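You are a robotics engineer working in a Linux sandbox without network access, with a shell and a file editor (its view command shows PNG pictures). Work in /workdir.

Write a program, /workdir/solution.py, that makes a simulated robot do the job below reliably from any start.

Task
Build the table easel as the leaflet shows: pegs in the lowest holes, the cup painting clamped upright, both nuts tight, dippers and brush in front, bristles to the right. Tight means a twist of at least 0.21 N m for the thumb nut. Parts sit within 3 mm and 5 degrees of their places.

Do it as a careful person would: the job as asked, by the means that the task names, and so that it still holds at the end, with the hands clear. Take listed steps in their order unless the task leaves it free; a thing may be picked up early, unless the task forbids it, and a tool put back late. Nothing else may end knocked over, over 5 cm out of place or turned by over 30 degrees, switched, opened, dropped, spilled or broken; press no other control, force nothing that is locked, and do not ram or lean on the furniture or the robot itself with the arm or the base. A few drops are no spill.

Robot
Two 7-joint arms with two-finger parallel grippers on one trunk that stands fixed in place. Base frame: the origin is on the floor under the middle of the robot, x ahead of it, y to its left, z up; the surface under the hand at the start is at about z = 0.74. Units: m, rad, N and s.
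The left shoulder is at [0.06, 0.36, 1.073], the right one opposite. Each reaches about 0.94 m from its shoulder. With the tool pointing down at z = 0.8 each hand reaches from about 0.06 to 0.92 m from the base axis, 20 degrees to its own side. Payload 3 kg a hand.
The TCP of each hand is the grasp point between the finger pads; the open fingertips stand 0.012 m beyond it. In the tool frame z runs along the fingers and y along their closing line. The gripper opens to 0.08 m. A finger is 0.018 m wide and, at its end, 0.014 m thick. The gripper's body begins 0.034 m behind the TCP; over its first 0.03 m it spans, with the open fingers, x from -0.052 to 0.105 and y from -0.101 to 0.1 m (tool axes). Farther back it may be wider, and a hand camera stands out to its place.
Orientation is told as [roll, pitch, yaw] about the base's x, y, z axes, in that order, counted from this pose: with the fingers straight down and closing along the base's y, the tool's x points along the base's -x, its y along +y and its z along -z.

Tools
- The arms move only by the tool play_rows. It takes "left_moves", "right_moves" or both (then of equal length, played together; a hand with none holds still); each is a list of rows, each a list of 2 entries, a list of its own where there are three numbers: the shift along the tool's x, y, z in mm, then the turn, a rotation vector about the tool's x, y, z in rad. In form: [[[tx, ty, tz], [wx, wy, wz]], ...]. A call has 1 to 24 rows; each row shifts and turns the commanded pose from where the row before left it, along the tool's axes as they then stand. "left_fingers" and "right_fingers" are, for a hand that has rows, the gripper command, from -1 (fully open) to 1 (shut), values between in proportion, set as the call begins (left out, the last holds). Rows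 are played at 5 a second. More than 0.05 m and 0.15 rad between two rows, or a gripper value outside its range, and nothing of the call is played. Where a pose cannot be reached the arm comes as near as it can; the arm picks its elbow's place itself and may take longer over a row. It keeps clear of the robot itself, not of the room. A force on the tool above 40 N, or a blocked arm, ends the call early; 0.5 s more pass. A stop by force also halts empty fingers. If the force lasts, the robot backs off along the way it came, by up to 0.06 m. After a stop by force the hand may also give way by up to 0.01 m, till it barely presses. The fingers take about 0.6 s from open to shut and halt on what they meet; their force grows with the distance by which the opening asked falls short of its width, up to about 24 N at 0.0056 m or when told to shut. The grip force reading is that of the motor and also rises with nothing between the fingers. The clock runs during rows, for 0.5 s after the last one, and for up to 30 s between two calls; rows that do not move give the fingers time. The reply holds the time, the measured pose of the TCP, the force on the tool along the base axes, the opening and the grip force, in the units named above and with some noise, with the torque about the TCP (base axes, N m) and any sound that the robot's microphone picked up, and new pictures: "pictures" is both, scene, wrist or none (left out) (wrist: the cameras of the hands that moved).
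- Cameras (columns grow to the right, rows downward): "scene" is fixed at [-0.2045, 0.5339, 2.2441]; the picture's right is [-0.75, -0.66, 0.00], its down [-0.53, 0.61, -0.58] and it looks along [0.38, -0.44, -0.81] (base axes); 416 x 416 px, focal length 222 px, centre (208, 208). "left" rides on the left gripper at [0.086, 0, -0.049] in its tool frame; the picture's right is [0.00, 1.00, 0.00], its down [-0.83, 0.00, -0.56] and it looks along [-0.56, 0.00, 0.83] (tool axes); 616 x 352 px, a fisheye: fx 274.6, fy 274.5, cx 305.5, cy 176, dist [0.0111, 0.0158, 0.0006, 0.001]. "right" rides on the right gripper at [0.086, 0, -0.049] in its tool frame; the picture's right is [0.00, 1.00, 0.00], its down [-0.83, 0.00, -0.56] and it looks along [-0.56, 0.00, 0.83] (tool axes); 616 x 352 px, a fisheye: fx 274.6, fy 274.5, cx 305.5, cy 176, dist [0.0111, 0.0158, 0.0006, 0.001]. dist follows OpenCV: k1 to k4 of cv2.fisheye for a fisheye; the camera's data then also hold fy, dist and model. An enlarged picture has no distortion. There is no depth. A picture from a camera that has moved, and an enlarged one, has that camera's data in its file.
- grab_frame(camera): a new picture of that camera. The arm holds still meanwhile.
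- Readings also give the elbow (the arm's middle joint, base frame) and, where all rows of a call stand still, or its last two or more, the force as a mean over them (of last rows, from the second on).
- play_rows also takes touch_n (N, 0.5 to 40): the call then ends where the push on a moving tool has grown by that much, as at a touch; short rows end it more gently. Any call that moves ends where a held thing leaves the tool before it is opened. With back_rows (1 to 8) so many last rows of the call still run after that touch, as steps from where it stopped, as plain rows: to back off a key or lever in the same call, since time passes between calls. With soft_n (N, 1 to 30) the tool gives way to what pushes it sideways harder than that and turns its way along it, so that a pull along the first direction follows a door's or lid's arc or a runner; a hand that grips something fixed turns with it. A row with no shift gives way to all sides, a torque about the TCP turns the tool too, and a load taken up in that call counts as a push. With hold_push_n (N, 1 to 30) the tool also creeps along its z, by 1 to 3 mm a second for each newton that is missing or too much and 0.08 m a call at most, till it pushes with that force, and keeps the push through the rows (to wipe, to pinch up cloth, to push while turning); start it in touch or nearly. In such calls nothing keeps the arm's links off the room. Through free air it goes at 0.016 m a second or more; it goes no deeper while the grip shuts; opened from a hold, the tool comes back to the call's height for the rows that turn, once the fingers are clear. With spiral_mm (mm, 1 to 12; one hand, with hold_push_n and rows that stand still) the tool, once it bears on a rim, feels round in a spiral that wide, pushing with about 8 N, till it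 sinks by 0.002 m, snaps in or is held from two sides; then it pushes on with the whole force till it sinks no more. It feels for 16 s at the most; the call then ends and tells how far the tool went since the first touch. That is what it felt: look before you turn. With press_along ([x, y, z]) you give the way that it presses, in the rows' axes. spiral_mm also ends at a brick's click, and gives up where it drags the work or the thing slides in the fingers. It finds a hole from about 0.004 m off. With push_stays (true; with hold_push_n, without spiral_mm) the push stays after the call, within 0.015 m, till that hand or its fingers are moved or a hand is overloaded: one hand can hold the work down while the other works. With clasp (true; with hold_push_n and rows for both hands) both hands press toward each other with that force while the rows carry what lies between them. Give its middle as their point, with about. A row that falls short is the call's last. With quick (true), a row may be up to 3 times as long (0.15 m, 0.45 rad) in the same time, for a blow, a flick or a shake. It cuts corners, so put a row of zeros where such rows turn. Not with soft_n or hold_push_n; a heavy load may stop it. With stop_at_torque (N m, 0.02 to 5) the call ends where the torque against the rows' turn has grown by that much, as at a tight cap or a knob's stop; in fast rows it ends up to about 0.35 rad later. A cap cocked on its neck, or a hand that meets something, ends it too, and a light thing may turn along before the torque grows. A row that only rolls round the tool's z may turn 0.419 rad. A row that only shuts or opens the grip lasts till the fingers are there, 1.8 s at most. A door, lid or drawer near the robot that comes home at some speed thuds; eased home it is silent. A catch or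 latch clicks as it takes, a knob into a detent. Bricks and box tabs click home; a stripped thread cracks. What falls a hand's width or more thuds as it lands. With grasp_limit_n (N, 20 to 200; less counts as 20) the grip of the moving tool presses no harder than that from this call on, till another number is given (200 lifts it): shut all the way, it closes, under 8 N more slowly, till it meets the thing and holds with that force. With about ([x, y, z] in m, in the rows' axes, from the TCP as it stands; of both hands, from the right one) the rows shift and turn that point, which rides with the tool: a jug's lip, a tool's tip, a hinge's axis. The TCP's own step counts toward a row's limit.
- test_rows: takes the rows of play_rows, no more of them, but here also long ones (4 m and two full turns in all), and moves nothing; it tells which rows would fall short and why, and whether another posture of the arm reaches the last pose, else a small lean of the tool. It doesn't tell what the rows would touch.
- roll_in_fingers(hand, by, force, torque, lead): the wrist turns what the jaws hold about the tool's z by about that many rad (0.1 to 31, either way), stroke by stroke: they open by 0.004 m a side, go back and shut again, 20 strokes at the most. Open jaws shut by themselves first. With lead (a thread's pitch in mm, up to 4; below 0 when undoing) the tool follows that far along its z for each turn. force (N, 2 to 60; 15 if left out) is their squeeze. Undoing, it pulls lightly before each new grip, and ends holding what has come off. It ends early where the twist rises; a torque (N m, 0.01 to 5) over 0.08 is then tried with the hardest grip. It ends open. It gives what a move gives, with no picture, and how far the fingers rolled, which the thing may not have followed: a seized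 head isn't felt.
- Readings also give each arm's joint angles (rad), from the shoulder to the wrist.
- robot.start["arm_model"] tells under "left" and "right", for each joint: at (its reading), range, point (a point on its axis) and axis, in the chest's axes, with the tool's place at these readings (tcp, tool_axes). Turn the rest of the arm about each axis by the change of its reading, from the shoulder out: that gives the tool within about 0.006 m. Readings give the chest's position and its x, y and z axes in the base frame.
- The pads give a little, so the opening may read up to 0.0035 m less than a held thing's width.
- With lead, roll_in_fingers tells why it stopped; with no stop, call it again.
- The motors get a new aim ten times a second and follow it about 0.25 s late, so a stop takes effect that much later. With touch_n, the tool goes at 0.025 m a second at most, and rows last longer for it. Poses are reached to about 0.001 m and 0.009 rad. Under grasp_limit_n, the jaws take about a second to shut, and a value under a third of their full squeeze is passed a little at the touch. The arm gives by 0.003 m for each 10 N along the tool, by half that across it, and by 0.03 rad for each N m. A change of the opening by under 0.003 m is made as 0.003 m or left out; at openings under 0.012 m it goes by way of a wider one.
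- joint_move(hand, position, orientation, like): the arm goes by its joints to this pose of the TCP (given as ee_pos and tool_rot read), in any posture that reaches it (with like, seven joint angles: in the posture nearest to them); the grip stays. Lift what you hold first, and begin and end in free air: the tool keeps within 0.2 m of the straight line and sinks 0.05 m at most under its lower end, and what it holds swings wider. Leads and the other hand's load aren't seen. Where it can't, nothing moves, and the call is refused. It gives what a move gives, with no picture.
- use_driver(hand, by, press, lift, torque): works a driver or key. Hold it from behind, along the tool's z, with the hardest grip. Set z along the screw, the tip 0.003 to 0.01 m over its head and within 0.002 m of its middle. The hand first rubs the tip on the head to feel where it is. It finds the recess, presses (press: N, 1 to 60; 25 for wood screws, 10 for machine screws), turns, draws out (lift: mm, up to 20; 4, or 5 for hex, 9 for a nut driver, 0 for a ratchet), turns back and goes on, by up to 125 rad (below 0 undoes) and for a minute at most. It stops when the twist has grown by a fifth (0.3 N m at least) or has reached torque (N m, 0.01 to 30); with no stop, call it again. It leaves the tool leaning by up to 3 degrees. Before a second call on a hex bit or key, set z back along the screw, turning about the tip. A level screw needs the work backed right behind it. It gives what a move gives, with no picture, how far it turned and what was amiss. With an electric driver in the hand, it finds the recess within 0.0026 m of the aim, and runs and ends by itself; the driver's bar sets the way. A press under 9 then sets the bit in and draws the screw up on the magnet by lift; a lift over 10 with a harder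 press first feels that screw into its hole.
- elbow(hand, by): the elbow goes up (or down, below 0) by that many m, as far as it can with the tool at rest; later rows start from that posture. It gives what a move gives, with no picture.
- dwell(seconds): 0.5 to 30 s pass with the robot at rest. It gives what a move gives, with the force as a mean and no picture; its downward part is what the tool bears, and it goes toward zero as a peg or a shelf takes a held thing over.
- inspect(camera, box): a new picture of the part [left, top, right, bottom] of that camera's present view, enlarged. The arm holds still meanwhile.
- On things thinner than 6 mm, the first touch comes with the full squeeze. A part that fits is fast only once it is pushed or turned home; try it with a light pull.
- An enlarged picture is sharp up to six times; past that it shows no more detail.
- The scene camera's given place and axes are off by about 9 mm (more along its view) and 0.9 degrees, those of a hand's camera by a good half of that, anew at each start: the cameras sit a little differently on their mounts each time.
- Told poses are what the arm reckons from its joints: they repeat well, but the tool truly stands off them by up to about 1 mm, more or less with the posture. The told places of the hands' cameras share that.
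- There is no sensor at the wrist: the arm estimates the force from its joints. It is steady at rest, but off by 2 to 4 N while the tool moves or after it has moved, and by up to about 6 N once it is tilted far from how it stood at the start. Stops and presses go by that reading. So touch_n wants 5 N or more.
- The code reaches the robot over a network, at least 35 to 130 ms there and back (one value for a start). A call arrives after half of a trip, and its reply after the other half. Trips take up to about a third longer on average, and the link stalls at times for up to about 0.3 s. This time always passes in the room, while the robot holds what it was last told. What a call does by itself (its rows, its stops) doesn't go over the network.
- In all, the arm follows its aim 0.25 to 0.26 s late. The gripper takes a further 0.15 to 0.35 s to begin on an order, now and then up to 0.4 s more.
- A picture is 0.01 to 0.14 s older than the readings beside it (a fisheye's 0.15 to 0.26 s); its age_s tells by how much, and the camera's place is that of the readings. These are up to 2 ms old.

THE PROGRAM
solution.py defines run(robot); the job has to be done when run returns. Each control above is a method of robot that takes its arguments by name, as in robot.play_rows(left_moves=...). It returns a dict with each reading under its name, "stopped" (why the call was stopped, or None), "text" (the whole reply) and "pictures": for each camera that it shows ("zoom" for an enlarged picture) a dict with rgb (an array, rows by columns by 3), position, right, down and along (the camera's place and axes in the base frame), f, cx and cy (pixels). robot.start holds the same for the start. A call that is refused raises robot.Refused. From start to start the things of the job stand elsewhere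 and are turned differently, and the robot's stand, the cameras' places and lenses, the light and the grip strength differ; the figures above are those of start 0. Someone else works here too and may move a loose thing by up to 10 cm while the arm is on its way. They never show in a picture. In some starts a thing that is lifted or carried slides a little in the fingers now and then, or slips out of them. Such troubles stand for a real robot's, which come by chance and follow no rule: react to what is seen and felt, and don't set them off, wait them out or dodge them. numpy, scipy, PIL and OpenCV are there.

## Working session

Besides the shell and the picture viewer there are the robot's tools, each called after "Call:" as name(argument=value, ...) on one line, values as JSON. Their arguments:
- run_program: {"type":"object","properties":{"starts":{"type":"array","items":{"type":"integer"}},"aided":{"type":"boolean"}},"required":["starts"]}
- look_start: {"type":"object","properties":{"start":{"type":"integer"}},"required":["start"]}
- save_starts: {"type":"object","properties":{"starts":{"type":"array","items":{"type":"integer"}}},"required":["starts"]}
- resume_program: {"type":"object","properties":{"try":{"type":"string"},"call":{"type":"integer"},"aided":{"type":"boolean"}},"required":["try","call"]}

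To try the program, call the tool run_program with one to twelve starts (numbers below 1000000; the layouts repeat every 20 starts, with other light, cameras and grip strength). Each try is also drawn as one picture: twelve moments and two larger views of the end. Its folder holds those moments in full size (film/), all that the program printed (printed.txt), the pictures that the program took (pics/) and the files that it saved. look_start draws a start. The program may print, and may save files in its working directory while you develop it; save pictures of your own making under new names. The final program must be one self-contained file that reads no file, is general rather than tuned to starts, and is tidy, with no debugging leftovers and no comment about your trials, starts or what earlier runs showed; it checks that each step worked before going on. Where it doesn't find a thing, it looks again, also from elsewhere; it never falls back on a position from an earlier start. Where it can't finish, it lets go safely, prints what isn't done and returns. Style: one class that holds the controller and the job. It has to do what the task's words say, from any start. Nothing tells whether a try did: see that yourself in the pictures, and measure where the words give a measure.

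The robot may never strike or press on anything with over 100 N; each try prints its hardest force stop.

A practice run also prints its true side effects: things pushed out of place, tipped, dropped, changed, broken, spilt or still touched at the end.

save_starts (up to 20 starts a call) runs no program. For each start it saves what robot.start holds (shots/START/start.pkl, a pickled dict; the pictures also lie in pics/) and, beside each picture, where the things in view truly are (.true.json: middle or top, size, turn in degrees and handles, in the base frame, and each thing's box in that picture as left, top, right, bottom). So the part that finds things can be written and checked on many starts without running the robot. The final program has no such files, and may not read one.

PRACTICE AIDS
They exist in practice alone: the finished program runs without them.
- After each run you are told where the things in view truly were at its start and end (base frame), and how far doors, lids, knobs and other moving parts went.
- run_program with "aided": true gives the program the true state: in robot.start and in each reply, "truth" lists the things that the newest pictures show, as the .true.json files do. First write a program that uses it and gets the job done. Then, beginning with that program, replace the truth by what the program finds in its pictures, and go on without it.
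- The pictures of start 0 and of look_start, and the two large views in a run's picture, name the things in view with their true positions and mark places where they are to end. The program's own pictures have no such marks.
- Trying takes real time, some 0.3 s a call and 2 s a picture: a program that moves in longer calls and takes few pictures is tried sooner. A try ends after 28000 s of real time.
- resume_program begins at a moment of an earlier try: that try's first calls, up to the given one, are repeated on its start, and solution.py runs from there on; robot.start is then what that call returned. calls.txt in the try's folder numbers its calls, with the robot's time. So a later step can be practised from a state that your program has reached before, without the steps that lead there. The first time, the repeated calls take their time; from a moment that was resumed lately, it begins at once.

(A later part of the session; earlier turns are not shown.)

```bash
cd /workdir && cat src/10_geometry.py src/20_parts.py src/35_arm.py
```

```text
import contextlib
import functools
import itertools
import time
from types import SimpleNamespace as Record

import cv2
import numpy as np
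from scipy.linalg import block_diag, eigh
from scipy.ndimage import maximum_filter1d
from scipy.optimize import least_squares
from scipy.spatial.transform import Rotation

X, Y, Z = np.eye(3)


# ---------------------------------------------------------------- poses (4 x 4, mm)

def frame(position=(0, 0, 0), turn=(0, 0, 0)):
    """A pose from a position and a rotation vector or matrix."""
    pose = np.eye(4)
    pose[:3, :3] = turn if np.ndim(turn) == 2 else Rotation.from_rotvec(turn).as_matrix()
    pose[:3, 3] = position
    return pose


def shift(x=0.0, y=0.0, z=0.0):
    return frame((x, y, z))


def spin(axis, degrees):
    return frame(turn=axis * np.radians(degrees))


def nudge(six):
    return frame(six[:3], six[3:])


def as_six(pose):
    return np.r_[pose[:3, 3], Rotation.from_matrix(pose[:3, :3]).as_rotvec()]


def inverse(pose):
    return frame(-pose[:3, :3].T @ pose[:3, 3], pose[:3, :3].T)


def adjoint(pose):
    """Turns a small motion in the pose's axes into the same motion in its parent's."""
    turn = pose[:3, :3]
    return np.block([[turn, np.cross(pose[:3, 3], turn.T).T], [np.zeros((3, 3)), turn]])


def carry(pose, points):
    return np.asarray(points, float) @ pose[:3, :3].T + pose[:3, 3]


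def moved(pose, by):
    """The pose shifted along the base axes."""
    return frame(by) @ pose


def unit(vectors):
    return vectors / (np.linalg.norm(vectors, axis=-1, keepdims=True) + 1e-12)


def heading(pose):
    """Yaw in degrees, read from the pose's y axis."""
    return np.degrees(np.arctan2(-pose[0, 1], pose[1, 1]))


def levelled(pose, height):
    return shift(*pose[:2, 3], height) @ spin(Z, heading(pose))


def angle(a, b):
    return np.degrees(np.arccos(np.clip(unit(a) @ unit(b), -1, 1)))


def wrapped(degrees):
    return (degrees + 180) % 360 - 180


def sizes(mm, degrees):
    return np.r_[np.broadcast_to(mm, 3), np.radians(np.broadcast_to(degrees, 3))]


def spread(mm, degrees, axes=np.eye(4)):
    """The covariance of a pose that errs by so much along and about the given axes (its own if left out)."""
    root = adjoint(axes) * sizes(mm, degrees)
    return root @ root.T


# ---------------------------------------------------------------- shapes

def box(x0, x1, y0, y1, z0, z1):
    return np.sort(np.array([[x0, y0, z0], [x1, y1, z1]], float), axis=0)


def corners(block):
    return np.array(list(itertools.product(*block.T)))


def around(points, margin):
    return (points[:, None] + margin * np.vstack([np.eye(3), -np.eye(3)])).reshape(-1, 3)


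def within(points, blocks):
    blocks = np.reshape(blocks, (-1, 2, 3))
    return ((points[:, None] > blocks[:, 0]) & (points[:, None] < blocks[:, 1])).all(2).any(1)


def hidden(points, eye, blocks):
    """Which points have one of the blocks between them and the eye."""
    ray = eye - points
    ray = np.where(np.abs(ray) < 1e-9, 1e-9, ray)[:, None]
    a, b = (blocks[:, 0] + 0.1 - points[:, None]) / ray, (blocks[:, 1] - 0.1 - points[:, None]) / ray
    enter, leave = np.minimum(a, b).max(2), np.maximum(a, b).min(2)
    return ((leave > np.maximum(enter, 0)) & (enter < 1)).any(1)


def line(start, end, step, normals=((0, 0, 0), (0, 0, 0))):
    """Edge samples: rows of point, tangent and the normals of the two faces that meet there."""
    start, end = np.array(start, float), np.array(end, float)
    count = max(2, int(np.linalg.norm(end - start) / step))
    points = np.linspace(start, end, count + 2)[1:-1]
    return np.stack(np.broadcast_arrays(points, unit(end - start), *np.array(normals, float)), 1)


def ring(centre, radius, face, wall=False, count=40):
    """Samples of a circle that is seen from the side `face`; with `wall` also from outside."""
    face = np.array(face, float)
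    turn = np.linspace(0, 2 * np.pi, count, endpoint=False)[:, None]
    out = np.cos(turn) * np.roll(face, 1) + np.sin(turn) * np.roll(face, 2)
    return np.stack(np.broadcast_arrays(centre + radius * out, np.cross(face, out), face,
                                        out if wall else face), 1)


def block_edges(blocks, cuts=(), step=2.5):
    """Samples of the creases of a body made of blocks with blocks cut out of it."""
    samples = []
    for block, axis, i, j in itertools.product([*blocks, *cuts], range(3), (0, 1), (0, 1)):
        ends = block.copy()
        ends[:, (axis + 1) % 3], ends[:, (axis + 2) % 3] = block[i, (axis + 1) % 3], block[j, (axis + 2) % 3]
        samples.append(line(*ends, step))
    samples = np.vstack(samples)
    filled = 0
    for a, b in itertools.product((-0.05, 0.05), repeat=2):
        probe = samples[:, 0] + a * np.roll(samples[:, 1], 1, 1) + b * np.roll(samples[:, 1], 2, 1)
        filled = filled + (within(probe, blocks) & ~within(probe, cuts))
    return samples[filled % 2 == 1]


def shape(blocks, edges, rods=(), opaque=None):
    """blocks: room taken; edges: samples; rods: (start, end, radius), seen by their outlines;
    opaque: the blocks that hide the shape's own edges."""
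    blocks = np.reshape(blocks, (-1, 2, 3))
    bounds = np.array([blocks[:, 0].min(0), blocks[:, 1].max(0)])
    return Record(blocks=blocks, edges=np.vstack(edges), rods=list(rods), bounds=bounds,
                  opaque=blocks if opaque is None else np.reshape(opaque, (-1, 2, 3)))


def seen_edges(model, eye):
    """Points and tangents of the model's edges that can be seen from the eye (model axes)."""
    edges = model.edges
    facing = np.einsum('nij,nj->ni', edges[:, 2:], unit(eye - edges[:, 0]))
    flat = (edges[:, 2] == edges[:, 3]).all(1)
    edges = [edges[(facing.max(1) > np.where(flat, 0.2, 0.05)) | ~edges[:, 2].any(1)]]
    for start, end, radius in model.rods:
        along = unit(np.subtract(end, start))
        towards = eye - start - along * ((eye - start) @ along)
        near = min(radius / np.linalg.norm(towards), 1)
        for side in (-1, 1):
            out = radius * (unit(towards) * near + side * np.cross(along, unit(towards)) * np.sqrt(1 - near ** 2))
            edges.append(line(start + out, end + out, max(0.7, np.linalg.norm(np.subtract(end, start)) / 40)))
    edges = np.vstack(edges)
    edges = edges[~hidden(edges[:, 0], eye, model.opaque)]
    return edges[:, 0], edges[:, 1]
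# ---------------------------------------------------------------- the kit
# Part axes are the easel's: x to the back, y to the left, z up, origin under the middle.

def post(radius, z0, z1):
    return box(-radius, radius, -radius, radius, z0, z1)


def make_foot():
    blocks = [box(-80, 80, 80, 120, 0, 30), box(-80, 80, -80, -120, 0, 30), box(-80, 50, -80, 80, 0, 18),
              box(-79, -55, 68, 76, 18, 39), box(-79, -55, -49, -41, 18, 39)]
    cuts = [box(26.75, 43.25, side * 87.75, side * 112.25, 4, 30) for side in (1, -1)]
    cuts += [box(-72.3, -61.7, y - 4, y + 4, 34, 39) for y in (72, -45)]
    return shape(blocks, [block_edges(blocks, cuts)] + [ring((-30, y, 18), 18.9, Z) for y in (40, -40)])


def make_upright():
    shaft, core = box(-7.8, 7.8, -11.8, 11.8, 4.2, 210.8), box(-6.2, 6.2, -10.2, 10.2, 0, 215)
    ends = block_edges([core], step=1.5)
    holes = [ring((8 * side, 0, z), 3.9, side * X) for side in (1, -1) for z in (45, 70, 95)]
    return shape([box(-8, 8, -12, 12, 0, 215), post(3, 215, 243)], [block_edges([shaft]), ends[ends[:, 1, 2] == 0], *holes],
                 rods=[(216 * Z, 241 * Z, 2.9)], opaque=[shaft, core])


def make_bar(width, height, holes_at, groove):
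    body = box(-width / 2, width / 2, -122, 122, 0, height)
    holes = [box(holes_at - 8.55, holes_at + 8.55, side * 87.45, side * 112.55, 0, height) for side in (1, -1)]
    return shape([body], [block_edges([body], holes + [groove])])


def make_rail():
    body = box(-12, 12, -118, 118, 0, 12)
    holes = [ring((0, y, 6 + 6 * side), 3.5, side * Z, count=24) for y in (100, -100) for side in (1, -1)]
    return shape([body], [block_edges([body]), *holes])


def make_painting():
    body = box(-2, 2, -90, 90, 0, 130)
    return shape([body], [block_edges([body])])


def make_peg():
    return shape([box(-18, 0, -7, 7, -7, 7), box(0, 20, -3.5, 3.5, -3.5, 3.5)],
                 [ring((-18, 0, 0), 6, -X), ring((0, 0, 0), 7, X, True), ring((20, 0, 0), 2.4, X, True, 16)],
                 rods=[(-17 * X, -0.5 * X, 7), (0.5 * X, 18.5 * X, 3.5)],
                 opaque=[box(-18, 0, -5, 5, -5, 5), box(-17, -1, -6.6, 6.6, -2, 2), box(-17, -1, -2, 2, -6.6, 6.6)])


def make_washer():
    return shape([post(11, 0, 3)], [ring(3 * Z, 11, Z, True, 60), ring(0 * Z, 11, -Z, True, 60),
                                    ring(3 * Z, 3.6, Z, count=20)], opaque=[])


def make_nut():
    return shape([post(14, 6, 16), post(8, 0, 6)],
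                 [ring(16 * Z, 13, Z, True, 60), ring(6 * Z, 13.8, -Z, True, 60), ring(16 * Z, 3.15, Z, count=20)],
                 rods=[(7 * Z, 15 * Z, 13.8)], opaque=[])


def make_dipper():
    return shape([post(18, 0, 30)], [ring(30 * Z, 18, Z, True, 60), ring(30 * Z, 16.5, Z, count=60),
                                     ring(0 * Z, 18, -Z, True, 60)], rods=[(Z, 29 * Z, 18)], opaque=[])


def make_brush():
    ends = [line((-5, -110, 0), (5, -110, 0), 1), line((-4, -52, 4), (4, -52, 4), 1),
            line((-5, -94, 2), (5, -94, 2), 1), line((-2, 110, 0), (2, 110, 0), 1)]
    return shape([box(-5.5, 5.5, -110, 110, -4.5, 4.5)], ends, opaque=[],
                 rods=[(-50 * Y, 20 * Y, 4.5), (20 * Y, 90 * Y, 4.5)])


def make_tray():
    """The mat and the holders on it; the origin lies on the mat under the painting."""
    mat = box(-285, 35, -130, 730, -12, 0)
    holders = [box(-14, 14, -35, 35, 0, 21.5), box(-30, 10, 530, 690, 0, 28),
               *(box(-85, -63, y - 12, y + 12, 0, 24) for y in (40, 100)),
               *(box(-265, -235, y - 4, y + 4, 0, 17) for y in (100, -30))]
    return shape([mat, *holders], [block_edges([mat], step=8), block_edges(holders)])


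FOOT, UPRIGHT, PEG, PAINTING, RAIL = make_foot(), make_upright(), make_peg(), make_painting(), make_rail()
LEDGE = make_bar(54, 22, 11, box(-10.5, -1.5, -92.5, 92.5, 4, 22))
CLAMP = make_bar(49, 18, 8.5, box(-20, 0, -122, 122, 0, 6))
WASHER, NUT, DIPPER, BRUSH, TRAY = make_washer(), make_nut(), make_dipper(), make_brush(), make_tray()


# ---------------------------------------------------------------- the arm and its room

HANDS = ('left', 'right')
OTHER = {'left': 'right', 'right': 'left'}
DOWN = spin(Y, 180)
OPEN = 80.0
HAND_BLOCKS = np.array([box(-21, 21, -102, 102, -60, -34), box(-30, 30, -102, 102, -106, -60),
                        box(-52, -20, -17, 17, -82, -46), box(20, 85, -6, 6, -100, -66),
                        box(-45, 45, -35, 35, -170, -105), box(-30, 30, -95, 95, -150, -106)])
CAMERA_MOUNT, CAMERA_BLOCKS = shift(90, 0, -65.5) @ spin(Y, -34), np.array([box(-13, 13, -13, 13, -13, 13)])
WRIST_BLOCKS = np.array([box(-48, 48, -48, 48, -90, 54), box(46, 140, -56, 56, -54, 54)])
FOREARM_BLOCKS = np.array([box(-70, 70, -70, 70, 100, 440), box(-66, 66, 25, 142, -66, 210)])


def finger_blocks(opening):
    return np.array([box(-half, half, side * opening / 2, side * (opening / 2 + thick), z0, z1) for side in (1, -1)
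                     for half, thick, z0, z1 in ((9, 14, -8, 12), (10.5, 22, -20, -8), (10.5, 27, -34, -20))])


def frames(origins, x_axes, z_axes):
    poses = np.tile(np.eye(4), (len(origins), 1, 1))
    poses[:, :3] = np.stack([x_axes, np.cross(z_axes, x_axes), z_axes, origins], 2)
    return poses


def posture(arm, positions, directions):
    """How the arm stands, elbow up, with the tool at these positions and pointing in these directions."""
    flange = positions - 207 * directions
    side = unit(np.cross(Z, flange - arm.shoulder))
    back = unit(np.cross(side, directions))
    wrist = flange + 88 * back
    span = np.linalg.norm(wrist - arm.shoulder, axis=1, keepdims=True)
    out = (wrist - arm.shoulder) / span
    ahead = (span ** 2 + 327 ** 2 - 393 ** 2) / (2 * span)
    elbow = arm.shoulder + ahead * out + np.sqrt(np.maximum(327 ** 2 - ahead ** 2, 0)) * np.cross(out, side)
    forearm = unit(wrist - elbow)
    bend = np.degrees(np.arctan2(-(forearm * back).sum(1), (forearm * directions).sum(1))) - 12
    return Record(side=side, back=back, span=span[:, 0], bend=bend, lean=np.abs((directions * side).sum(1)),
                  wrist=frames(flange, back, directions), forearm=frames(wrist, unit(np.cross(side, forearm)), -forearm))


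def twist(arm, tools):
    """The last joint's angle in degrees, counted from the middle of its range."""
    back = posture(arm, tools[:, :3, 3], tools[:, :3, 2]).back
    turn = np.arctan2((back * tools[:, :3, 1]).sum(1), (back * tools[:, :3, 0]).sum(1))
    return wrapped(np.degrees(turn) - arm.middle)


def strain(arm, tools):
    """How awkward tool poses are for the arm: 0 at ease, 1 at the limit."""
    stance = posture(arm, tools[:, :3, 3], tools[:, :3, 2])
    return np.max([(stance.span - 660) / 48, (330 - stance.span) / 60, (10 - stance.bend) / 30,
                   (stance.bend - 120) / 30, (stance.lean - 0.3) / 0.45, (np.abs(twist(arm, tools)) - 125) / 30,
                   (0.6 + tools[:, 2, 2]) / 0.4, np.zeros(len(tools))], 0)


def forward(arm, joints):
    """For rows of joint angles: the tool poses, and how each joint moves them (by 300 mm and rad)."""
    poses, lines = np.tile(np.eye(4), (len(joints), 1, 1)), []
    for point, axis, change in zip(arm.points, arm.axes, (joints - arm.joints).T):
        lines.append((poses[:, :3, :3] @ point + poses[:, :3, 3], poses[:, :3, :3] @ axis))
        turn = np.tile(np.eye(4), (len(joints), 1, 1))
        turn[:, :3, :3] = Rotation.from_rotvec(np.outer(change, axis)).as_matrix()
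        poses = poses @ frame(point) @ turn @ frame(-point)
    poses = poses @ arm.first
    return poses, np.stack([np.hstack([np.cross(axis, poses[:, :3, 3] - point) / 300, axis]) for point, axis in lines], 2)


def joints_for(arm, tools):
    """The joint angles, elbow up, that put the tool at each of the poses."""
    out = tools[:, :3, 3] - 207 * tools[:, :3, 2] - arm.shoulder
    joints = np.tile([0, 0.3, 0, 1.9, 0, 1.0, 0], (len(tools), 1))
    joints[:, 0] = np.arctan2(out[:, 1], out[:, 0]) * np.sign(arm.axes[0, 2])
    joints[:, 6] = np.radians(twist(arm, tools) + arm.middle) * arm.sense
    for _ in range(25):
        poses, gains = forward(arm, joints)
        turn = Rotation.from_matrix(tools[:, :3, :3] @ poses[:, :3, :3].swapaxes(1, 2)).as_rotvec()
        upright = -joints * (0, 0, 0.5, 0, 0.15, 0, 0)
        error = np.hstack([(tools - poses)[:, :3, 3] / 300, turn]) - (gains @ upright[..., None])[..., 0]
        change = upright + (np.linalg.pinv(gains) @ error[..., None])[..., 0]
        joints += change / np.maximum(1, np.abs(change).max(1, keepdims=True) / 0.3)
    return joints


def glide(start, end, step):
    """Poses from start to end, which differ in position only."""
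    return np.linspace(start, end, int(np.linalg.norm(end - start) / step) + 2)


def rows_through(start, legs):
    """Rows for play_rows that lead from start through legs of (pose, longest step)."""
    rows = []
    for end, step in legs:
        turn = as_six(inverse(start) @ end)[3:]
        count = int(max(np.linalg.norm((end - start)[:3, 3]) / step, np.linalg.norm(turn) / 0.145)) + 1
        stride = start[:3, :3].T @ (end - start)[:3, 3] / count
        rows += [[Rotation.from_rotvec(-turn * k / count).apply(stride).tolist(), (turn / count).tolist()]
                 for k in range(count)]
        start = end
    return rows


def solids(poses, blocks, margin=0.0):
    """Blocks placed at poses: for each its centre, its three axes and its half sizes."""
    poses = np.reshape(poses, (-1, 1, 4, 4))
    placed = np.empty((len(poses), len(blocks), 5, 3))
    placed[:, :, 1:4] = poses[..., :3, :3].swapaxes(-1, -2)
    placed[:, :, 0] = np.einsum('pbij,bi->pbj', placed[:, :, 1:4], blocks.mean(1)) + poses[..., :3, 3]
    placed[:, :, 4] = (blocks[:, 1] - blocks[:, 0]) / 2 + margin
    return placed


def arm_solids(arm, tools, margin=0.0):
    stance, inward = posture(arm, tools[:, :3, 3], tools[:, :3, 2]), np.diag([1, -np.sign(arm.middle), 1, 1])
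    return np.hstack([solids(tools, HAND_BLOCKS, margin), solids(tools @ CAMERA_MOUNT, CAMERA_BLOCKS, margin),
                      solids(stance.wrist, WRIST_BLOCKS, margin), solids(stance.forearm @ inward, FOREARM_BLOCKS, margin)])


def clearance(moving, fixed, plenty=40.0):
    """For each set of moving solids, the least gap to the fixed ones (negative where they overlap)."""
    def half_extent(items, axes):
        return np.einsum('nai,ni->na', np.abs(axes @ items[:, 1:4].swapaxes(1, 2)), items[:, 4])

    flat = moving.reshape(-1, 5, 3)
    apart = np.abs(flat[:, None, 0] - fixed[:, 0]) - half_extent(flat, np.eye(3))[:, None] - half_extent(fixed, np.eye(3))
    i, j = np.nonzero(apart.max(2) < plenty)
    a, b = flat[i], fixed[j]
    axes = np.hstack([a[:, 1:4], b[:, 1:4], unit(np.cross(a[:, 1:4, None], b[:, None, 1:4]) + 1e-6).reshape(-1, 9, 3)])
    gaps = np.abs(np.einsum('nai,ni->na', axes, b[:, 0] - a[:, 0])) - half_extent(a, axes) - half_extent(b, axes)
    least = np.full(len(flat), plenty)
    np.minimum.at(least, i, gaps.max(1))
    return least.reshape(moving.shape[:2]).min(1)
```

```bash
cd /workdir && cat src/30_vision.py src/31_search.py; cat dev/g.sh; cat dev/fake.py
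```

```text
# ---------------------------------------------------------------- pictures

def project(view, points):
    """Pixels of points given in the camera's axes."""
    if view.dist is None:
        flat = points[..., :2] / np.maximum(points[..., 2:], 1e-3)
    else:
        radius = np.linalg.norm(points[..., :2], axis=-1, keepdims=True) + 1e-9
        off_axis = np.arctan2(radius, points[..., 2:])
        flat = points[..., :2] / radius * off_axis * np.polyval([*view.dist[::-1], 1], off_axis ** 2)
    return flat * view.f + view.centre


def in_picture(view, pixels, border=3):
    return ((pixels > border) & (pixels < np.array(view.image.shape[1::-1]) - 1 - border)).all(-1)


def coarser(view, point, most=2.5):
    """The view with no more than so many pixels to a millimetre at the point: knurls and threads then blur into lines."""
    scale = most * np.linalg.norm(point - view.camera[:3, 3]) / view.f
    if scale < 1:
        view.image = cv2.resize(view.image, None, fx=scale, fy=scale, interpolation=cv2.INTER_AREA)
        view.f, view.centre = view.f * scale, (view.centre + 0.5) * scale - 0.5
    return view


def sample(image, pixels):
    pixels = pixels.astype(np.float32)
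    return cv2.remap(image, pixels[..., 0], pixels[..., 1], cv2.INTER_LINEAR, borderMode=cv2.BORDER_REPLICATE)


def outline(model, pose, view, cover):
    """The model's edges in a view: pixels, normals, how far a change of pose moves each, and their points.
    cover: (pose, blocks) of what may stand in front."""
    eye = view.camera[:3, 3]
    points, tangents = seen_edges(model, carry(inverse(pose), eye))
    to_camera = inverse(view.camera) @ pose
    free = in_picture(view, project(view, carry(to_camera, points))) & (carry(to_camera, points)[:, 2] > 10)
    for place, blocks in [view.hand, *cover]:
        free &= ~hidden(carry(inverse(place) @ pose, points), carry(inverse(place), eye), blocks)
    points, tangents = points[free], tangents[free]
    pixels = project(view, carry(to_camera, points))

    def flow(motion):
        return (project(view, carry(to_camera, points + 1e-3 * motion)) - pixels) / 1e-3

    normals = unit(flow(tangents))[:, ::-1] * (1, -1)
    motions = [X, Y, Z] + [np.cross(axis, points) for axis in (X, Y, Z)]
    return pixels, normals, np.stack([(flow(motion) * normals).sum(1) for motion in motions], 1), points


def edge_profile(view, pixels, normals, reach):
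    """Edge strength (0 to 1) at the crests along each normal, in half pixels from -reach to reach,
    and the exact offset of each crest."""
    steps = np.arange(-2 * reach - 2, 2 * reach + 3) / 2
    across = pixels[:, None] + normals[:, None] * steps[:, None]
    colour = np.mean([sample(view.image, across + k * (normals[:, None, ::-1] * (1, -1))) for k in (-2, -1, 0, 1, 2)], 0)
    slope = np.linalg.norm(colour[:, 2:] - colour[:, :-2], axis=2)
    before, here, after = slope[:, :-2], slope[:, 1:-1], slope[:, 2:]
    crest = (here >= before) & (here > after) & (here > 0.45 * maximum_filter1d(here, 11, axis=1))
    offset = steps[2:-2] + 0.25 * (before - after) / np.minimum(before - 2 * here + after, -1e-6)
    return np.where(crest, here ** 2 / (here ** 2 + view.grain ** 2), 0), offset


def widened(strength, offset, width):
    """For each place along the normals: the support of the best crest nearby, and where that lies."""
    count = strength.shape[1]
    support, target = np.zeros_like(strength), np.zeros_like(strength)
    for k in range(-min(int(5 * width), count - 1), min(int(5 * width), count - 1) + 1):
        to, source = slice(max(0, -k), count - max(0, k)), slice(max(0, k), count - max(0, -k))
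        value = strength[:, source] * np.exp(-0.5 * (k / 2 / width) ** 2)
        better = value > support[:, to]
        support[:, to][better], target[:, to][better] = value[better], offset[:, source][better]
    return support, target


def fit(model, guess, views, doubt, cover=(), search=True):
    """Lay the model on the edges in the views. guess and doubt (see spread) are the prior.
    Gives the pose, the share of its edges that were found, a score that asks for edges in every direction,
    their points, and what they tell about the change from the guess (as information and evidence)."""
    rng = np.random.default_rng(0)
    state, prior, root = np.zeros(6), np.linalg.inv(doubt), np.linalg.cholesky(doubt)
    for stage in range(0 if search else 2, 5):
        pose = guess @ nudge(state)
        screens = [(pose @ inverse(guess) @ place, blocks) for place, blocks in cover]
        parts = [(view, *outline(model, pose, view, screens)) for view in views]
        parts = [part for part in parts if len(part[1])]
        if sum(len(part[1]) for part in parts) < 12:
            return Record(pose=guess, share=0.0, score=0.0, points=[])
        if stage < 2:
            thin = max(1, sum(len(part[1]) for part in parts) // 300)
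            parts = [(view, *(column[::thin] for column in rest)) for view, *rest in parts]
        gain = np.vstack([part[3] for part in parts])
        scatter = np.percentile(np.linalg.norm(gain @ root, axis=1), 80)
        reach = int(np.clip((2.5, 0.8, 0, 0, 0)[stage] * scatter, 5, 90))
        strength, offset = map(np.vstack, zip(*(edge_profile(*part[:3], reach) for part in parts)))
        rows = np.arange(len(gain))

        def look_up(tables, changes):
            place = np.rint(2 * (changes @ gain.T + reach)).astype(int)
            inside = (place >= 0) & (place <= 4 * reach)
            return [table[rows, np.clip(place, 0, 4 * reach)] * inside for table in tables]

        def merit(support, changes):
            return look_up([support], changes)[0].mean(1) - 0.004 * ((state + changes) @ prior * (state + changes)).sum(1)

        changes, widths = np.zeros((1, 6)), [1.5, 1.0] if stage == 2 else [0.8]
        if stage < 2:
            widths = np.geomspace(max(1.5, reach / 10), 1.0, 4)
            changes = np.vstack([changes, rng.normal(size=(4000, 6)) @ root.T * (1.1, 0.35)[stage]])
        for width, keep in zip(widths, (150, 60, 20, 8)):
            support, target = widened(strength, offset, width)
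            changes = changes[np.argsort(-merit(support, changes))[:keep]]
            for _ in range(3):
                weight, aim = look_up([support, target], changes)
                weight = weight / width ** 2
                information = np.einsum('hn,ni,nj->hij', weight, gain, gain, optimize=True) + prior
                changes = np.linalg.solve(information, ((weight * aim) @ gain - prior @ state)[..., None])[..., 0]
        best = np.argmax(merit(support, changes))
        state = state + changes[best]
    found = look_up([support], changes)[0][best]
    normals = np.vstack([part[2] for part in parts])
    least = eigh((normals.T * found) @ normals + np.eye(2), normals.T @ normals + 2 * np.eye(2), eigvals_only=True)[0]
    return Record(pose=guess @ nudge(state), share=found.mean(), score=(found.mean() + least) / 2,
                  points=np.vstack([part[4] for part in parts]),
                  information=information[best] - prior, evidence=information[best] @ state)


def left_after(doubt, eyes, point):
    """What is left of the doubt (3 x 3) about a point once it has been seen from one of the eyes."""
    rays = (point - eyes)[..., None]
    square = (rays ** 2).sum(-2, keepdims=True)
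    across = np.eye(3) - rays * rays.swapaxes(-1, -2) / square
    return np.linalg.inv(np.linalg.inv(doubt) + (1000 ** 2 * across + 70 ** 2 * np.eye(3)) / square)


def edge_maps(view, low, size, cell, height, slack):
    """Seen from above on a level at that height: where edges of each of 8 directions run."""
    grid = np.stack(np.broadcast_arrays(*np.meshgrid(*(low[i] + cell * np.arange(size[i]) for i in (0, 1)),
                                                     indexing='ij'), height), -1)
    pixels = project(view, carry(inverse(view.camera), grid))
    plan = cv2.GaussianBlur(sample(view.image, pixels), (0, 0), 0.7)
    dx, dy = np.gradient(plan, axis=(0, 1))
    cosine, sine = (dx * dx - dy * dy).sum(2), 2 * (dx * dy).sum(2)
    power = np.hypot(cosine, sine) + (0.6 * view.grain) ** 2
    seen, maps = in_picture(view, pixels), []
    for twice in np.arange(8) * np.pi / 4:
        match = np.clip(-(cosine * np.cos(twice) + sine * np.sin(twice)) / power, 0, 1) ** 3
        match = cv2.dilate(match.astype(np.float32), np.ones((slack, slack)))
        maps.append(np.where(seen, match - 0.5 * cv2.blur(match, (15, 15)), 0.15).astype(np.float32))
    return maps


def search(model, rest, yaws, view, centre, reach, count=6):
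    """Likely poses of a model that lies as `rest`, turned by one of the yaws, within reach (x, y) of centre."""
    radius = np.linalg.norm(carry(rest, corners(model.bounds))[:, :2], axis=1).max()
    cell = 2.0 if radius > 60 else 0.8
    rim, span = int(radius / cell) + 2, (np.broadcast_to(reach, 2) / cell).astype(int) * 2
    low, maps = centre[:2] - (span / 2 + rim) * cell, {}
    best, best_yaw = np.zeros(span // 2, np.float32), np.zeros(span // 2)
    for yaw in yaws:
        pose = spin(Z, yaw) @ rest
        points, tangents = seen_edges(model, carry(inverse(moved(pose, centre * (1, 1, 0))), view.camera[:3, 3]))
        points, tangents = carry(pose, points), tangents @ pose[:3, :3].T
        level = np.flatnonzero(np.abs(tangents[:, 2]) < 0.5)
        along = np.abs(tangents[level] @ pose[:3, 1]) > 0.7
        level = np.hstack([group[::len(group) // 80 + 1] for group in (level[along], level[~along])])
        total = np.zeros_like(best)
        for (x, y, z), tangent in zip(points[level], tangents[level]):
            layer = round(z / (2 * cell)) * 2 * cell
            if layer not in maps:
                maps[layer] = edge_maps(view, low, span + 2 * rim, cell, layer, 3)
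            i, j = rim + round(x / cell), rim + round(y / cell)
            direction = round(np.arctan2(tangent[1], tangent[0]) * 8 / np.pi) % 8
            total += maps[layer][direction][i:i + span[0]:2, j:j + span[1]:2]
        total /= max(len(level), 1)
        best_yaw[total > best] = yaw
        best = np.maximum(best, total)
    peaks = np.argwhere(best == cv2.dilate(best, np.ones((5, 5))))
    peaks = peaks[np.argsort(-best[tuple(peaks.T)])[:count]]
    return [shift(*(low + (rim + 2 * peak) * cell)) @ spin(Z, best_yaw[tuple(peak)]) @ rest for peak in peaks]
#!/bin/bash
# g.sh RUN_start from-regex n [exclude] [width]
d=$(ls -d /workdir/runs/$1*/ | tail -1); f=$d/log.txt; [ -f $f ] || f=$d/printed.txt
awk "/$2/{f=1} f" $f | grep -v -E "${4:-NOTHING}" | grep -v -E '>> play_rows stopped|head pan|=== STATE trouble' | sed -E 's/ elbow .* t ([0-9.]+) dq/ t \1 dq/; s/went .* (left|right) tcp/went \1/; s/the force on the tool changed by.*/touch/; s/  +/ /g' | cut -c1-${5:-170} | head -$3
import subprocess,pickle,json,glob
subprocess.run('cp /workdir/solution.py /tmp/sol_keep.py; /workdir/dev/build.sh; cp /workdir/solution.py /tmp/sol_clean.py; cp /tmp/sol_keep.py /workdir/solution.py',shell=True)
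exec(compile(open('/tmp/sol_clean.py').read(),'/tmp/sol_clean.py','exec'))
np.set_printoptions(precision=2,suppress=True,linewidth=220)
def show(T): return f"{T[:3,3]} {Rotation.from_matrix(T[:3,:3]).as_euler('xyz',degrees=True)}"
def truth(s):
    out={}
    for h in('scene','left','right'):
        for t in json.load(open(f'/workdir/shots/{s}/pics/000_{h}.true.json'))['things']: out[(t['name'],tuple(t['centre']))]=t
    return list(out.values())
def fake(s):
    b=EaselBuilder(Record(start=pickle.load(open(f'/workdir/shots/{s}/start.pkl','rb'))));tr=truth(s)
    g=lambda n:[t for t in tr if t['name']==n]
    P=lambda t:shift(t['centre'][0]*1000,t['centre'][1]*1000,752)@spin(Z,t['yaw']+90)
    p=g('small cup painting')[0];u=g('easel upright')[0];b.tray=P(p)
    for n,part in b.parts.items():
        if part.holder is not None: b.set_place(n,b.tray@part.holder,None)
    for n,k in(('foot','easel foot'),('ledge','dark easel ledge'),('clamp','easel clamp bar'),('rail','easel head rail')): b.set_place(n,P(g(k)[0]),None)
    for n,k in(('nut','thumb nut'),('dipper','small steel dipper')):
        for side,t in zip(('right','left'),sorted(g(k),key=lambda t:-t['centre'][1])): b.set_place(f'{side} {n}',P(t),None)
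    return b
def dry(b,easel,verbose=False):
    out={};b.parts['foot'].seat=easel
    with b.supposing():
        for n,p in b.parts.items():
            out[n]=pl=b.plan(n,p);b.set_place(n,b.seat(p),None)
    return out
NAMES=['body1','body2','blackbox','stalk','link7','bump','camera','wrist1','wrist2','forearm','disc']+['fing']*6
def why(b,hand,name,tools,opening):
    arm=b.arms[hand];best=[]
    mv=np.hstack([arm_solids(arm,tools),solids(tools,finger_blocks(opening))])
    obs={n:solids(b.place(n),p.kind.model.blocks)[0] for n,p in b.parts.items() if n!=name and p.pose is not None}
    obs['tray']=solids(b.tray,TRAY.blocks)[0];obs['room']=solids(b.tray,ROOM_BLOCKS)[0]
    for k in range(mv.shape[1]):
        for n,o in obs.items():
            c=clearance(mv[:,k:k+1],o).min()
            if c<(3 if k>10 else 10): best.append((round(c,1),NAMES[k],n))
    return f"strain {strain(arm,tools).max():.2f} "+str([(float(a),x,y) for a,x,y in sorted(best)[:4]])
def upto(b,easel,name):
    for n,p in b.parts.items():
        if n==name: break
        b.set_place(n,easel if n=='foot' else b.seat(p),None);p.stage='done'
def state(run,call):
    b=EaselBuilder.__new__(EaselBuilder);d,_,_=pickle.load(open(glob.glob(f'/workdir/runs/{run}*/state_{call:04d}.pkl')[0],'rb'));vars(b).update(d)
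    site=b.parts['foot'].seat
    for item in LEAFLET: vars(b.parts[item.name]).update(vars(item))
    b.parts['foot'].seat=site
    return b
def lv(run,i):
    d=pickle.load(open(glob.glob(f'/workdir/runs/{run}*/v{i:03d}.pkl')[0],'rb'));v=Record(**d)
    v.image=d['image'].astype(np.float32)/255;return v
```

```bash
cd /workdir && cat dev/ed.py; ls runs | tail -8; dev/g.sh 041_start114 'tray' 70 'went|play' 200
```

```text
def sub(f,a,b,n=1):
    f='/workdir/'+f; s=open(f).read(); assert s.count(a)>=1,(f,a); assert n==0 or s.count(a)==n,(f,a,s.count(a)); open(f,'w').write(s.replace(a,b))
041_start42
041_start47
041_start54
041_start62
041_start67
041_start74
041_start82
041_start94
[2] tray [ 917.82 -193.03 752. ] [0. 0. 2.94]
[3] detect [0.8 0.48 0.36 0.27 0.25 0.2 ]
[3] fit v1 FOOT share 0.54 score 0.45 n 955 change [ 0.05 0.12 -0.35 0.06 -0.05 -0.02]
[3] fit v1 FOOT share 0.45 score 0.38 n 969 change [-6.6 -0.4 -0.46 -0.23 -0.88 0.41]
[3] found foot [723.84 50.1 752. ] [ 0. 0. 102.46]
[5] fit v2 FOOT share 0.81 score 0.79 n 852 change [ 5.36 5.71 -9.38 0.44 0.09 0.29]
[8] fit v3 FOOT share 0.80 score 0.78 n 858 change [13.23 3.62 -9. 0.46 -0.2 0.45]
[10] fit v4 FOOT share 0.78 score 0.76 n 851 change [16.85 -3.4 -9.51 0.21 -0.53 0.44]
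[12] fit v5 FOOT share 0.76 score 0.73 n 982 change [ 16.35 -14.98 -0.96 -0.35 -0.37 0.41]
[14] fit v6 FOOT share 0.79 score 0.77 n 869 change [ -0.53 -15.57 -6.22 -0.55 0.08 0.4 ]
[16] fit v7 FOOT share 0.83 score 0.81 n 938 change [-3.39 0.41 -9.51 0.25 0.56 0.5 ]
[16] calib right [ 4. -4.43 -11.51] [8.81 1.81 0.09] tilt [ 0.55 0.31 -5.06] foot [727.6 56.74 752.42] [ -0.01 -0.04 102.62] res [0.9 2.72 3.6 2.28 1.25 1.09]
[19] fit v8 FOOT share 0.84 score 0.83 n 856 change [ 2. -4.42 2.39 -0.45 -0.01 0.04]
[21] fit v9 FOOT share 0.83 score 0.83 n 902 change [ 4.68 2.56 0.22 0. -0.31 -0.52]
[23] fit v10 FOOT share 0.86 score 0.85 n 858 change [ 3.35 2.57 2.27 0.13 -0.42 -0.13]
[25] fit v11 FOOT share 0.82 score 0.79 n 991 change [ 0.14 5.52 0.4 0.23 -0.17 -0.34]
[27] fit v12 FOOT share 0.83 score 0.82 n 822 change [-5.11 3.04 0.29 0.31 0.32 -0.36]
[29] fit v13 FOOT share 0.80 score 0.78 n 864 change [-4.46 0.18 2.14 0.17 0.64 -0.18]
[29] calib left [ 1.85 -0.27 3.12] [-6.44 8.52 -2.35] tilt [ 0.85 -0.1 0.27] foot [727.92 56.8 752.07] [ -0.01 0.02 102.75] res [0.92 1.51 0.6 1.07 0.69 1.78]
[31] detect [0.54 0.4 0.27 0.25 0.21 0.17]
[31] tray [ 904.87 -188.94 752. ] [0. 0. 2.76]
[32] detect [0.82 0.76 0.42 0.41 0.4 0.32]
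[32] found right nut [729.28 -97.2 752. ] [0. 0. 0.]
[32] detect [0.82 0.76 0.42 0.41 0.4 0.32]
[32] found left nut [ 720.87 -158.75 752. ] [0. 0. 0.]
[32] detect [0.55 0.54 0.28 0.22 0.22 0.19]
[32] detect [0.51 0.51 0.28 0.27 0.26 0.21]
[32] found right dipper NOT
[34] detect [0.48 0.44 0.33 0.26 0.21 0.2 ]
[34] detect [0.48 0.45 0.32 0.24 0.22 0.22]
[34] found right dipper NOT
[36] detect [0.4 0.39 0.37 0.24 0.21 0.18]
[36] detect [0.52 0.37 0.37 0.37 0.26 0.19]
[36] found right dipper NOT
[38] detect [0.48 0.48 0.28 0.26 0.26 0.14]
[38] detect [0.44 0.38 0.33 0.32 0.3 0.14]
[38] found right dipper NOT
[40] detect [0.5 0.41 0.35 0.26 0.25 0.23]
[40] detect [0.41 0.37 0.34 0.31 0.24 0.22]
[40] found right dipper NOT
[43] detect [0.62 0.35 0.32 0.22 0.21 0.15]
[43] detect [0.63 0.35 0.24 0.23 0.19 0.17]
[43] found right dipper [ 735.7 -224.57 752. ] [0. 0. 0.01]
[43] detect [0.55 0.54 0.28 0.22 0.22 0.19]
[43] detect [0.51 0.51 0.28 0.27 0.26 0.21]
[43] found left dipper NOT
[45] detect [0.47 0.42 0.4 0.32 0.21 0.18]
[45] detect [0.43 0.42 0.38 0.36 0.24 0.17]
[45] found left dipper NOT
[47] detect [0.51 0.48 0.32 0.31 0.27 0.19]
[47] detect [0.42 0.42 0.32 0.27 0.25 0.16]
[47] found left dipper NOT
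[49] detect [0.5 0.47 0.35 0.29 0.28 0.11]
[49] detect [0.5 0.46 0.34 0.31 0.25 0.22]
[49] found left dipper NOT
[51] detect [0.41 0.4 0.38 0.34 0.27 0.26]
[51] detect [0.42 0.38 0.38 0.35 0.29 0.27]
[51] found left dipper NOT
[53] detect [0.49 0.35 0.26 0.21 0.19 0.17]
[53] detect [0.48 0.34 0.31 0.28 0.22 0.22]
[53] found left dipper NOT
[55] detect [0.59 0.4 0.34 0.29 0.16 0.15]
[55] detect [0.57 0.3 0.27 0.21 0.17 0.14]
[55] found left dipper NOT
[58] detect [0.39 0.39 0.25 0.24 0.2 0.19]
[58] detect [0.39 0.38 0.24 0.23 0.23 0.2 ]
[58] found left dipper NOT
[60] detect [0.4 0.24 0.24 0.21 0.21 0.21]
[60] detect [0.39 0.26 0.25 0.24 0.2 0.16]
[60] found left dipper NOT
```

```bash
cd /workdir && cat dev/p1.py; dev/g.sh 041_start102 'TAKE|site' 60 'went' 200; nproc
```

```text
def run(robot):
    b = EaselBuilder(Proxy(robot)); b.survey(); b.choose_site()
    z = (112, 118, 106)[int(np.asarray(robot.start['pictures']['left']['rgb'], np.int64).sum()) % 3]
    KINDS['painting'].grips = grips([(0, y, z) for y in (0, 15, -15, 30, -30)], 4, (90, -90), (0, 10, -10, 20, -20), depth=2, gaps=(12,))
    with b.supposing():
        for n, p in b.parts.items():
            plan = b.plan(n, p)
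            if n == 'painting': break
            b.set_place(n, b.seat(p), None)
    say('variant', z, os.getcwd(), plan and (plan.cost, show(plan.tool @ DOWN)))
    plan.grip.width = 7
    _sf = b.set_fingers
    def sf(h, o): _sf(h, o); say('fingers', o, b.opening(h), b.readings[h + '_grasp_force'], b.force(h))
    b.set_fingers = sf
    b.check_grip = lambda h: None
    b.take(plan); say('lifted', b.opening('right'), b.force('right'))
    before = b.parts['painting'].pose.copy()
    b.travel('right', frame((680, -60, 1000)) @ frame(turn=(b.tray @ plan.grip.pose)[:3, :3]))
    d = spread((3, 1, 6), (0.3, 4, 0.4), inverse(before)); views = []
    for k in range(2):
        views.append(b.look(b.extent('painting'), (320,), (15, 30, 45), ['painting'], 30, unlike=views))
        seen, d = b.observe(['painting'], d, views[-1])
        say(seen, 'slid', as_six(b.parts['painting'].pose @ inverse(before)) * [1, 1, 1, 57.3, 57.3, 57.3], b.opening('right'))
[35] site [-215. 310. 0.] [ 0. 0. 15.] [680.68 -46.03 752. ] [ 0. 0. 15.13]
[35] === STATE survey robot time 63.2 real 165
[35] variant 112 /workdir/runs/041_start102 (np.float64(14.83427725702572), '[ 895.81 -340.2 865.89] [-16. 10. 90.13]')
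[35] TAKE painting right 14.8 [ 895.81 -340.2 865.89] [-16. 10. 90.13] opening 28
[37] fit v17 PAINTING share 0.88 score 0.87 n 258 change [ 0.28 0.16 -0.71 0.17 -0.09 -0.04]
[37] obs painting [ 896.6 -355.46 751.84] [ 0.12 -0.1 0.07]
[38] play right {'right_fingers': 0.30000000000000004} to [ 887.49 -335.43 894.16] err [ 0.41 -0.17 -0.26] [ 4.53 -0.14 3.69] F [-1.8 0.7 -0.6] w 27.8
[39] play right {'touch_n': 7} to [ 895.82 -340.37 865.77] err [ 0.08 -0.43 1.23] [ 4.53 -0.14 3.69] F [ 0.3 -1.2 -3.1] w 27.8
[40] fingers right 0 7.9 25.0 F [-2.3 -2.2 -1.6]
[40] fingers 0 7.9 25.0 [-2.3 -2.2 -1.6]
[41] STOP stopped in row 10 (right hand): the held thing left the tool; the commanded pose is now the measured one
[41] play right {} to [ 895.82 -340.37 897.77] err [-0.22 0.07 1.03] [ 4.53 -0.14 3.69] F [-2.5 -2.6 -2.6] w 0.0
2
```

```bash
cd /workdir && cat dev/v.py | head -40; python3 dev/v.py 041_start114 '[14,15,16,17,18,21]' 3 600 nofit; dev/g.sh 041_start114 'Trying' 40 'went|play' 200
```

```text
"""python3 dev/v.py RUN 'idx list' cols cell [nofit|crop|name]  -> /tmp/a.png with the fits drawn"""
import sys
exec(open('/workdir/dev/off.py').read())
def lv(run,i):
    d=pickle.load(open(glob.glob(f'/workdir/runs/{run}*/v{i:03d}.pkl')[0],'rb'));v=Record(**d)
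    v.image=d['image'].astype(np.float32)/255;v.rgb=(v.image**2*255);return v
def drawv(v,fits,k=2,crop=False):
    im=cv2.resize(np.ascontiguousarray((v.image[...,::-1]**1.5*255).astype(np.uint8)),None,fx=k,fy=k,interpolation=cv2.INTER_CUBIC);A=[]
    for f in fits:
        u,n,_,_=outline(globals()[f['name']],f['pose'],v,f.get('cover',()))
        if not len(u): continue
        s,o=edge_profile(v,u,n,5);s=widened(s,o,.8)[0][:,10];A.append(u)
        for a,b in zip(u,s): cv2.circle(im,tuple(np.round((a+.5)*k-.5).astype(int)),1,(0,255,0) if b>.4 else (0,0,255),-1)
    if crop and A:
        A=np.vstack(A)*k;lo=np.maximum(A.min(0)-40,0).astype(int);hi=(A.max(0)+40).astype(int);im=im[lo[1]:hi[1],lo[0]:hi[0]]
    return np.ascontiguousarray(im)
if __name__=='__main__' and len(sys.argv)>2:
    a=sys.argv;idx=list(eval(a[2]));mode=a[5] if len(a)>5 else ''
    ims=[]
    for i in idx:
        v=lv(a[1],i);F=[] if mode=='nofit' else v.fits
        if len(F)>6: F=[f for f in F if f['score']>.55]
        ims.append(drawv(v,F,2,mode=='crop'))
    sheet(ims,int(a[3]) if len(a)>3 else 3,int(a[4]) if len(a)>4 else 616,labels=[f'v{i}' for i in idx])
[68] !!! Trying again: the left dipper was not found.
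[70] detect [0.56 0.44 0.26 0.26 0.22 0.16]
[70] tray [ 905.42 -188.82 752. ] [0. 0. 2.67]
[71] detect [0.83 0.79 0.4 0.35 0.35 0.34]
[71] found right nut [729.11 -97.65 752. ] [0. 0. 0.]
[71] detect [0.83 0.79 0.4 0.35 0.35 0.34]
[71] found left nut [ 720.66 -158.95 752. ] [0. 0. 0.]
[71] detect [0.56 0.55 0.28 0.22 0.21 0.2 ]
[71] detect [0.52 0.5 0.26 0.25 0.21 0.21]
[71] found right dipper [ 738.05 -286.88 752. ] [0. 0. 0.]
[71] detect [0.56 0.55 0.28 0.22 0.21 0.2 ]
[71] detect [0.52 0.5 0.26 0.25 0.21 0.21]
[71] found left dipper NOT
[73] detect [0.55 0.49 0.28 0.22 0.2 0.18]
[73] detect [0.51 0.45 0.28 0.23 0.21 0.18]
[73] found left dipper NOT
[75] detect [0.39 0.38 0.37 0.31 0.2 0.18]
[75] detect [0.53 0.37 0.36 0.27 0.23 0.18]
[75] found left dipper NOT
[77] detect [0.5 0.43 0.35 0.32 0.19 0.12]
[77] detect [0.47 0.41 0.34 0.34 0.28 0.2 ]
[77] found left dipper NOT
[79] detect [0.45 0.41 0.32 0.31 0.3 0.26]
[79] detect [0.41 0.39 0.31 0.3 0.3 0.28]
[79] found left dipper NOT
[81] detect [0.66 0.34 0.26 0.21 0.2 0.19]
[81] detect [0.63 0.35 0.31 0.24 0.23 0.17]
[81] found left dipper [ 736.7 -226.07 752. ] [ 0. 0. -0.]
[83] detect [0.81 0.47 0.44 0.4 0.35 0.28]
[83] fit v40 LEDGE share 0.55 score 0.52 n 567 change [-0. -0.52 -0.25 1.17 -0.17 0. ]
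[83] fit v40 LEDGE share 0.57 score 0.53 n 567 change [ 4.53 5.44 -15.61 1.23 2.5 0.53]
[83] found ledge [617.43 372.56 752. ] [ 0. 0. 169.81]
[83] detect [0.79 0.65 0.48 0.42 0.39 0.35]
[83] fit v40 CLAMP share 0.72 score 0.67 n 407 change [-0.06 0.13 0.03 -0.23 0.13 0.09]
[83] fit v40 CLAMP share 0.63 score 0.61 n 407 change [ 0.03 5.39 10.28 -12.46 0.1 0.01]
[83] found clamp [726.43 398.78 752. ] [0. 0. 3.23]
[83] detect [0.84 0.44 0.44 0.43 0.43 0.36]
[83] found rail [808.65 295.1 752. ] [0. 0. 2.64]
[83] fit v33 TRAY share 0.53 score 0.49 n 987 change [ 0.54 0.92 1.68 -0.17 0.02 0.33]
[83] fit v40 TRAY share 0.53 score 0.49 n 987 change [ 0.54 0.92 1.68 -0.17 0.02 0.33]
```

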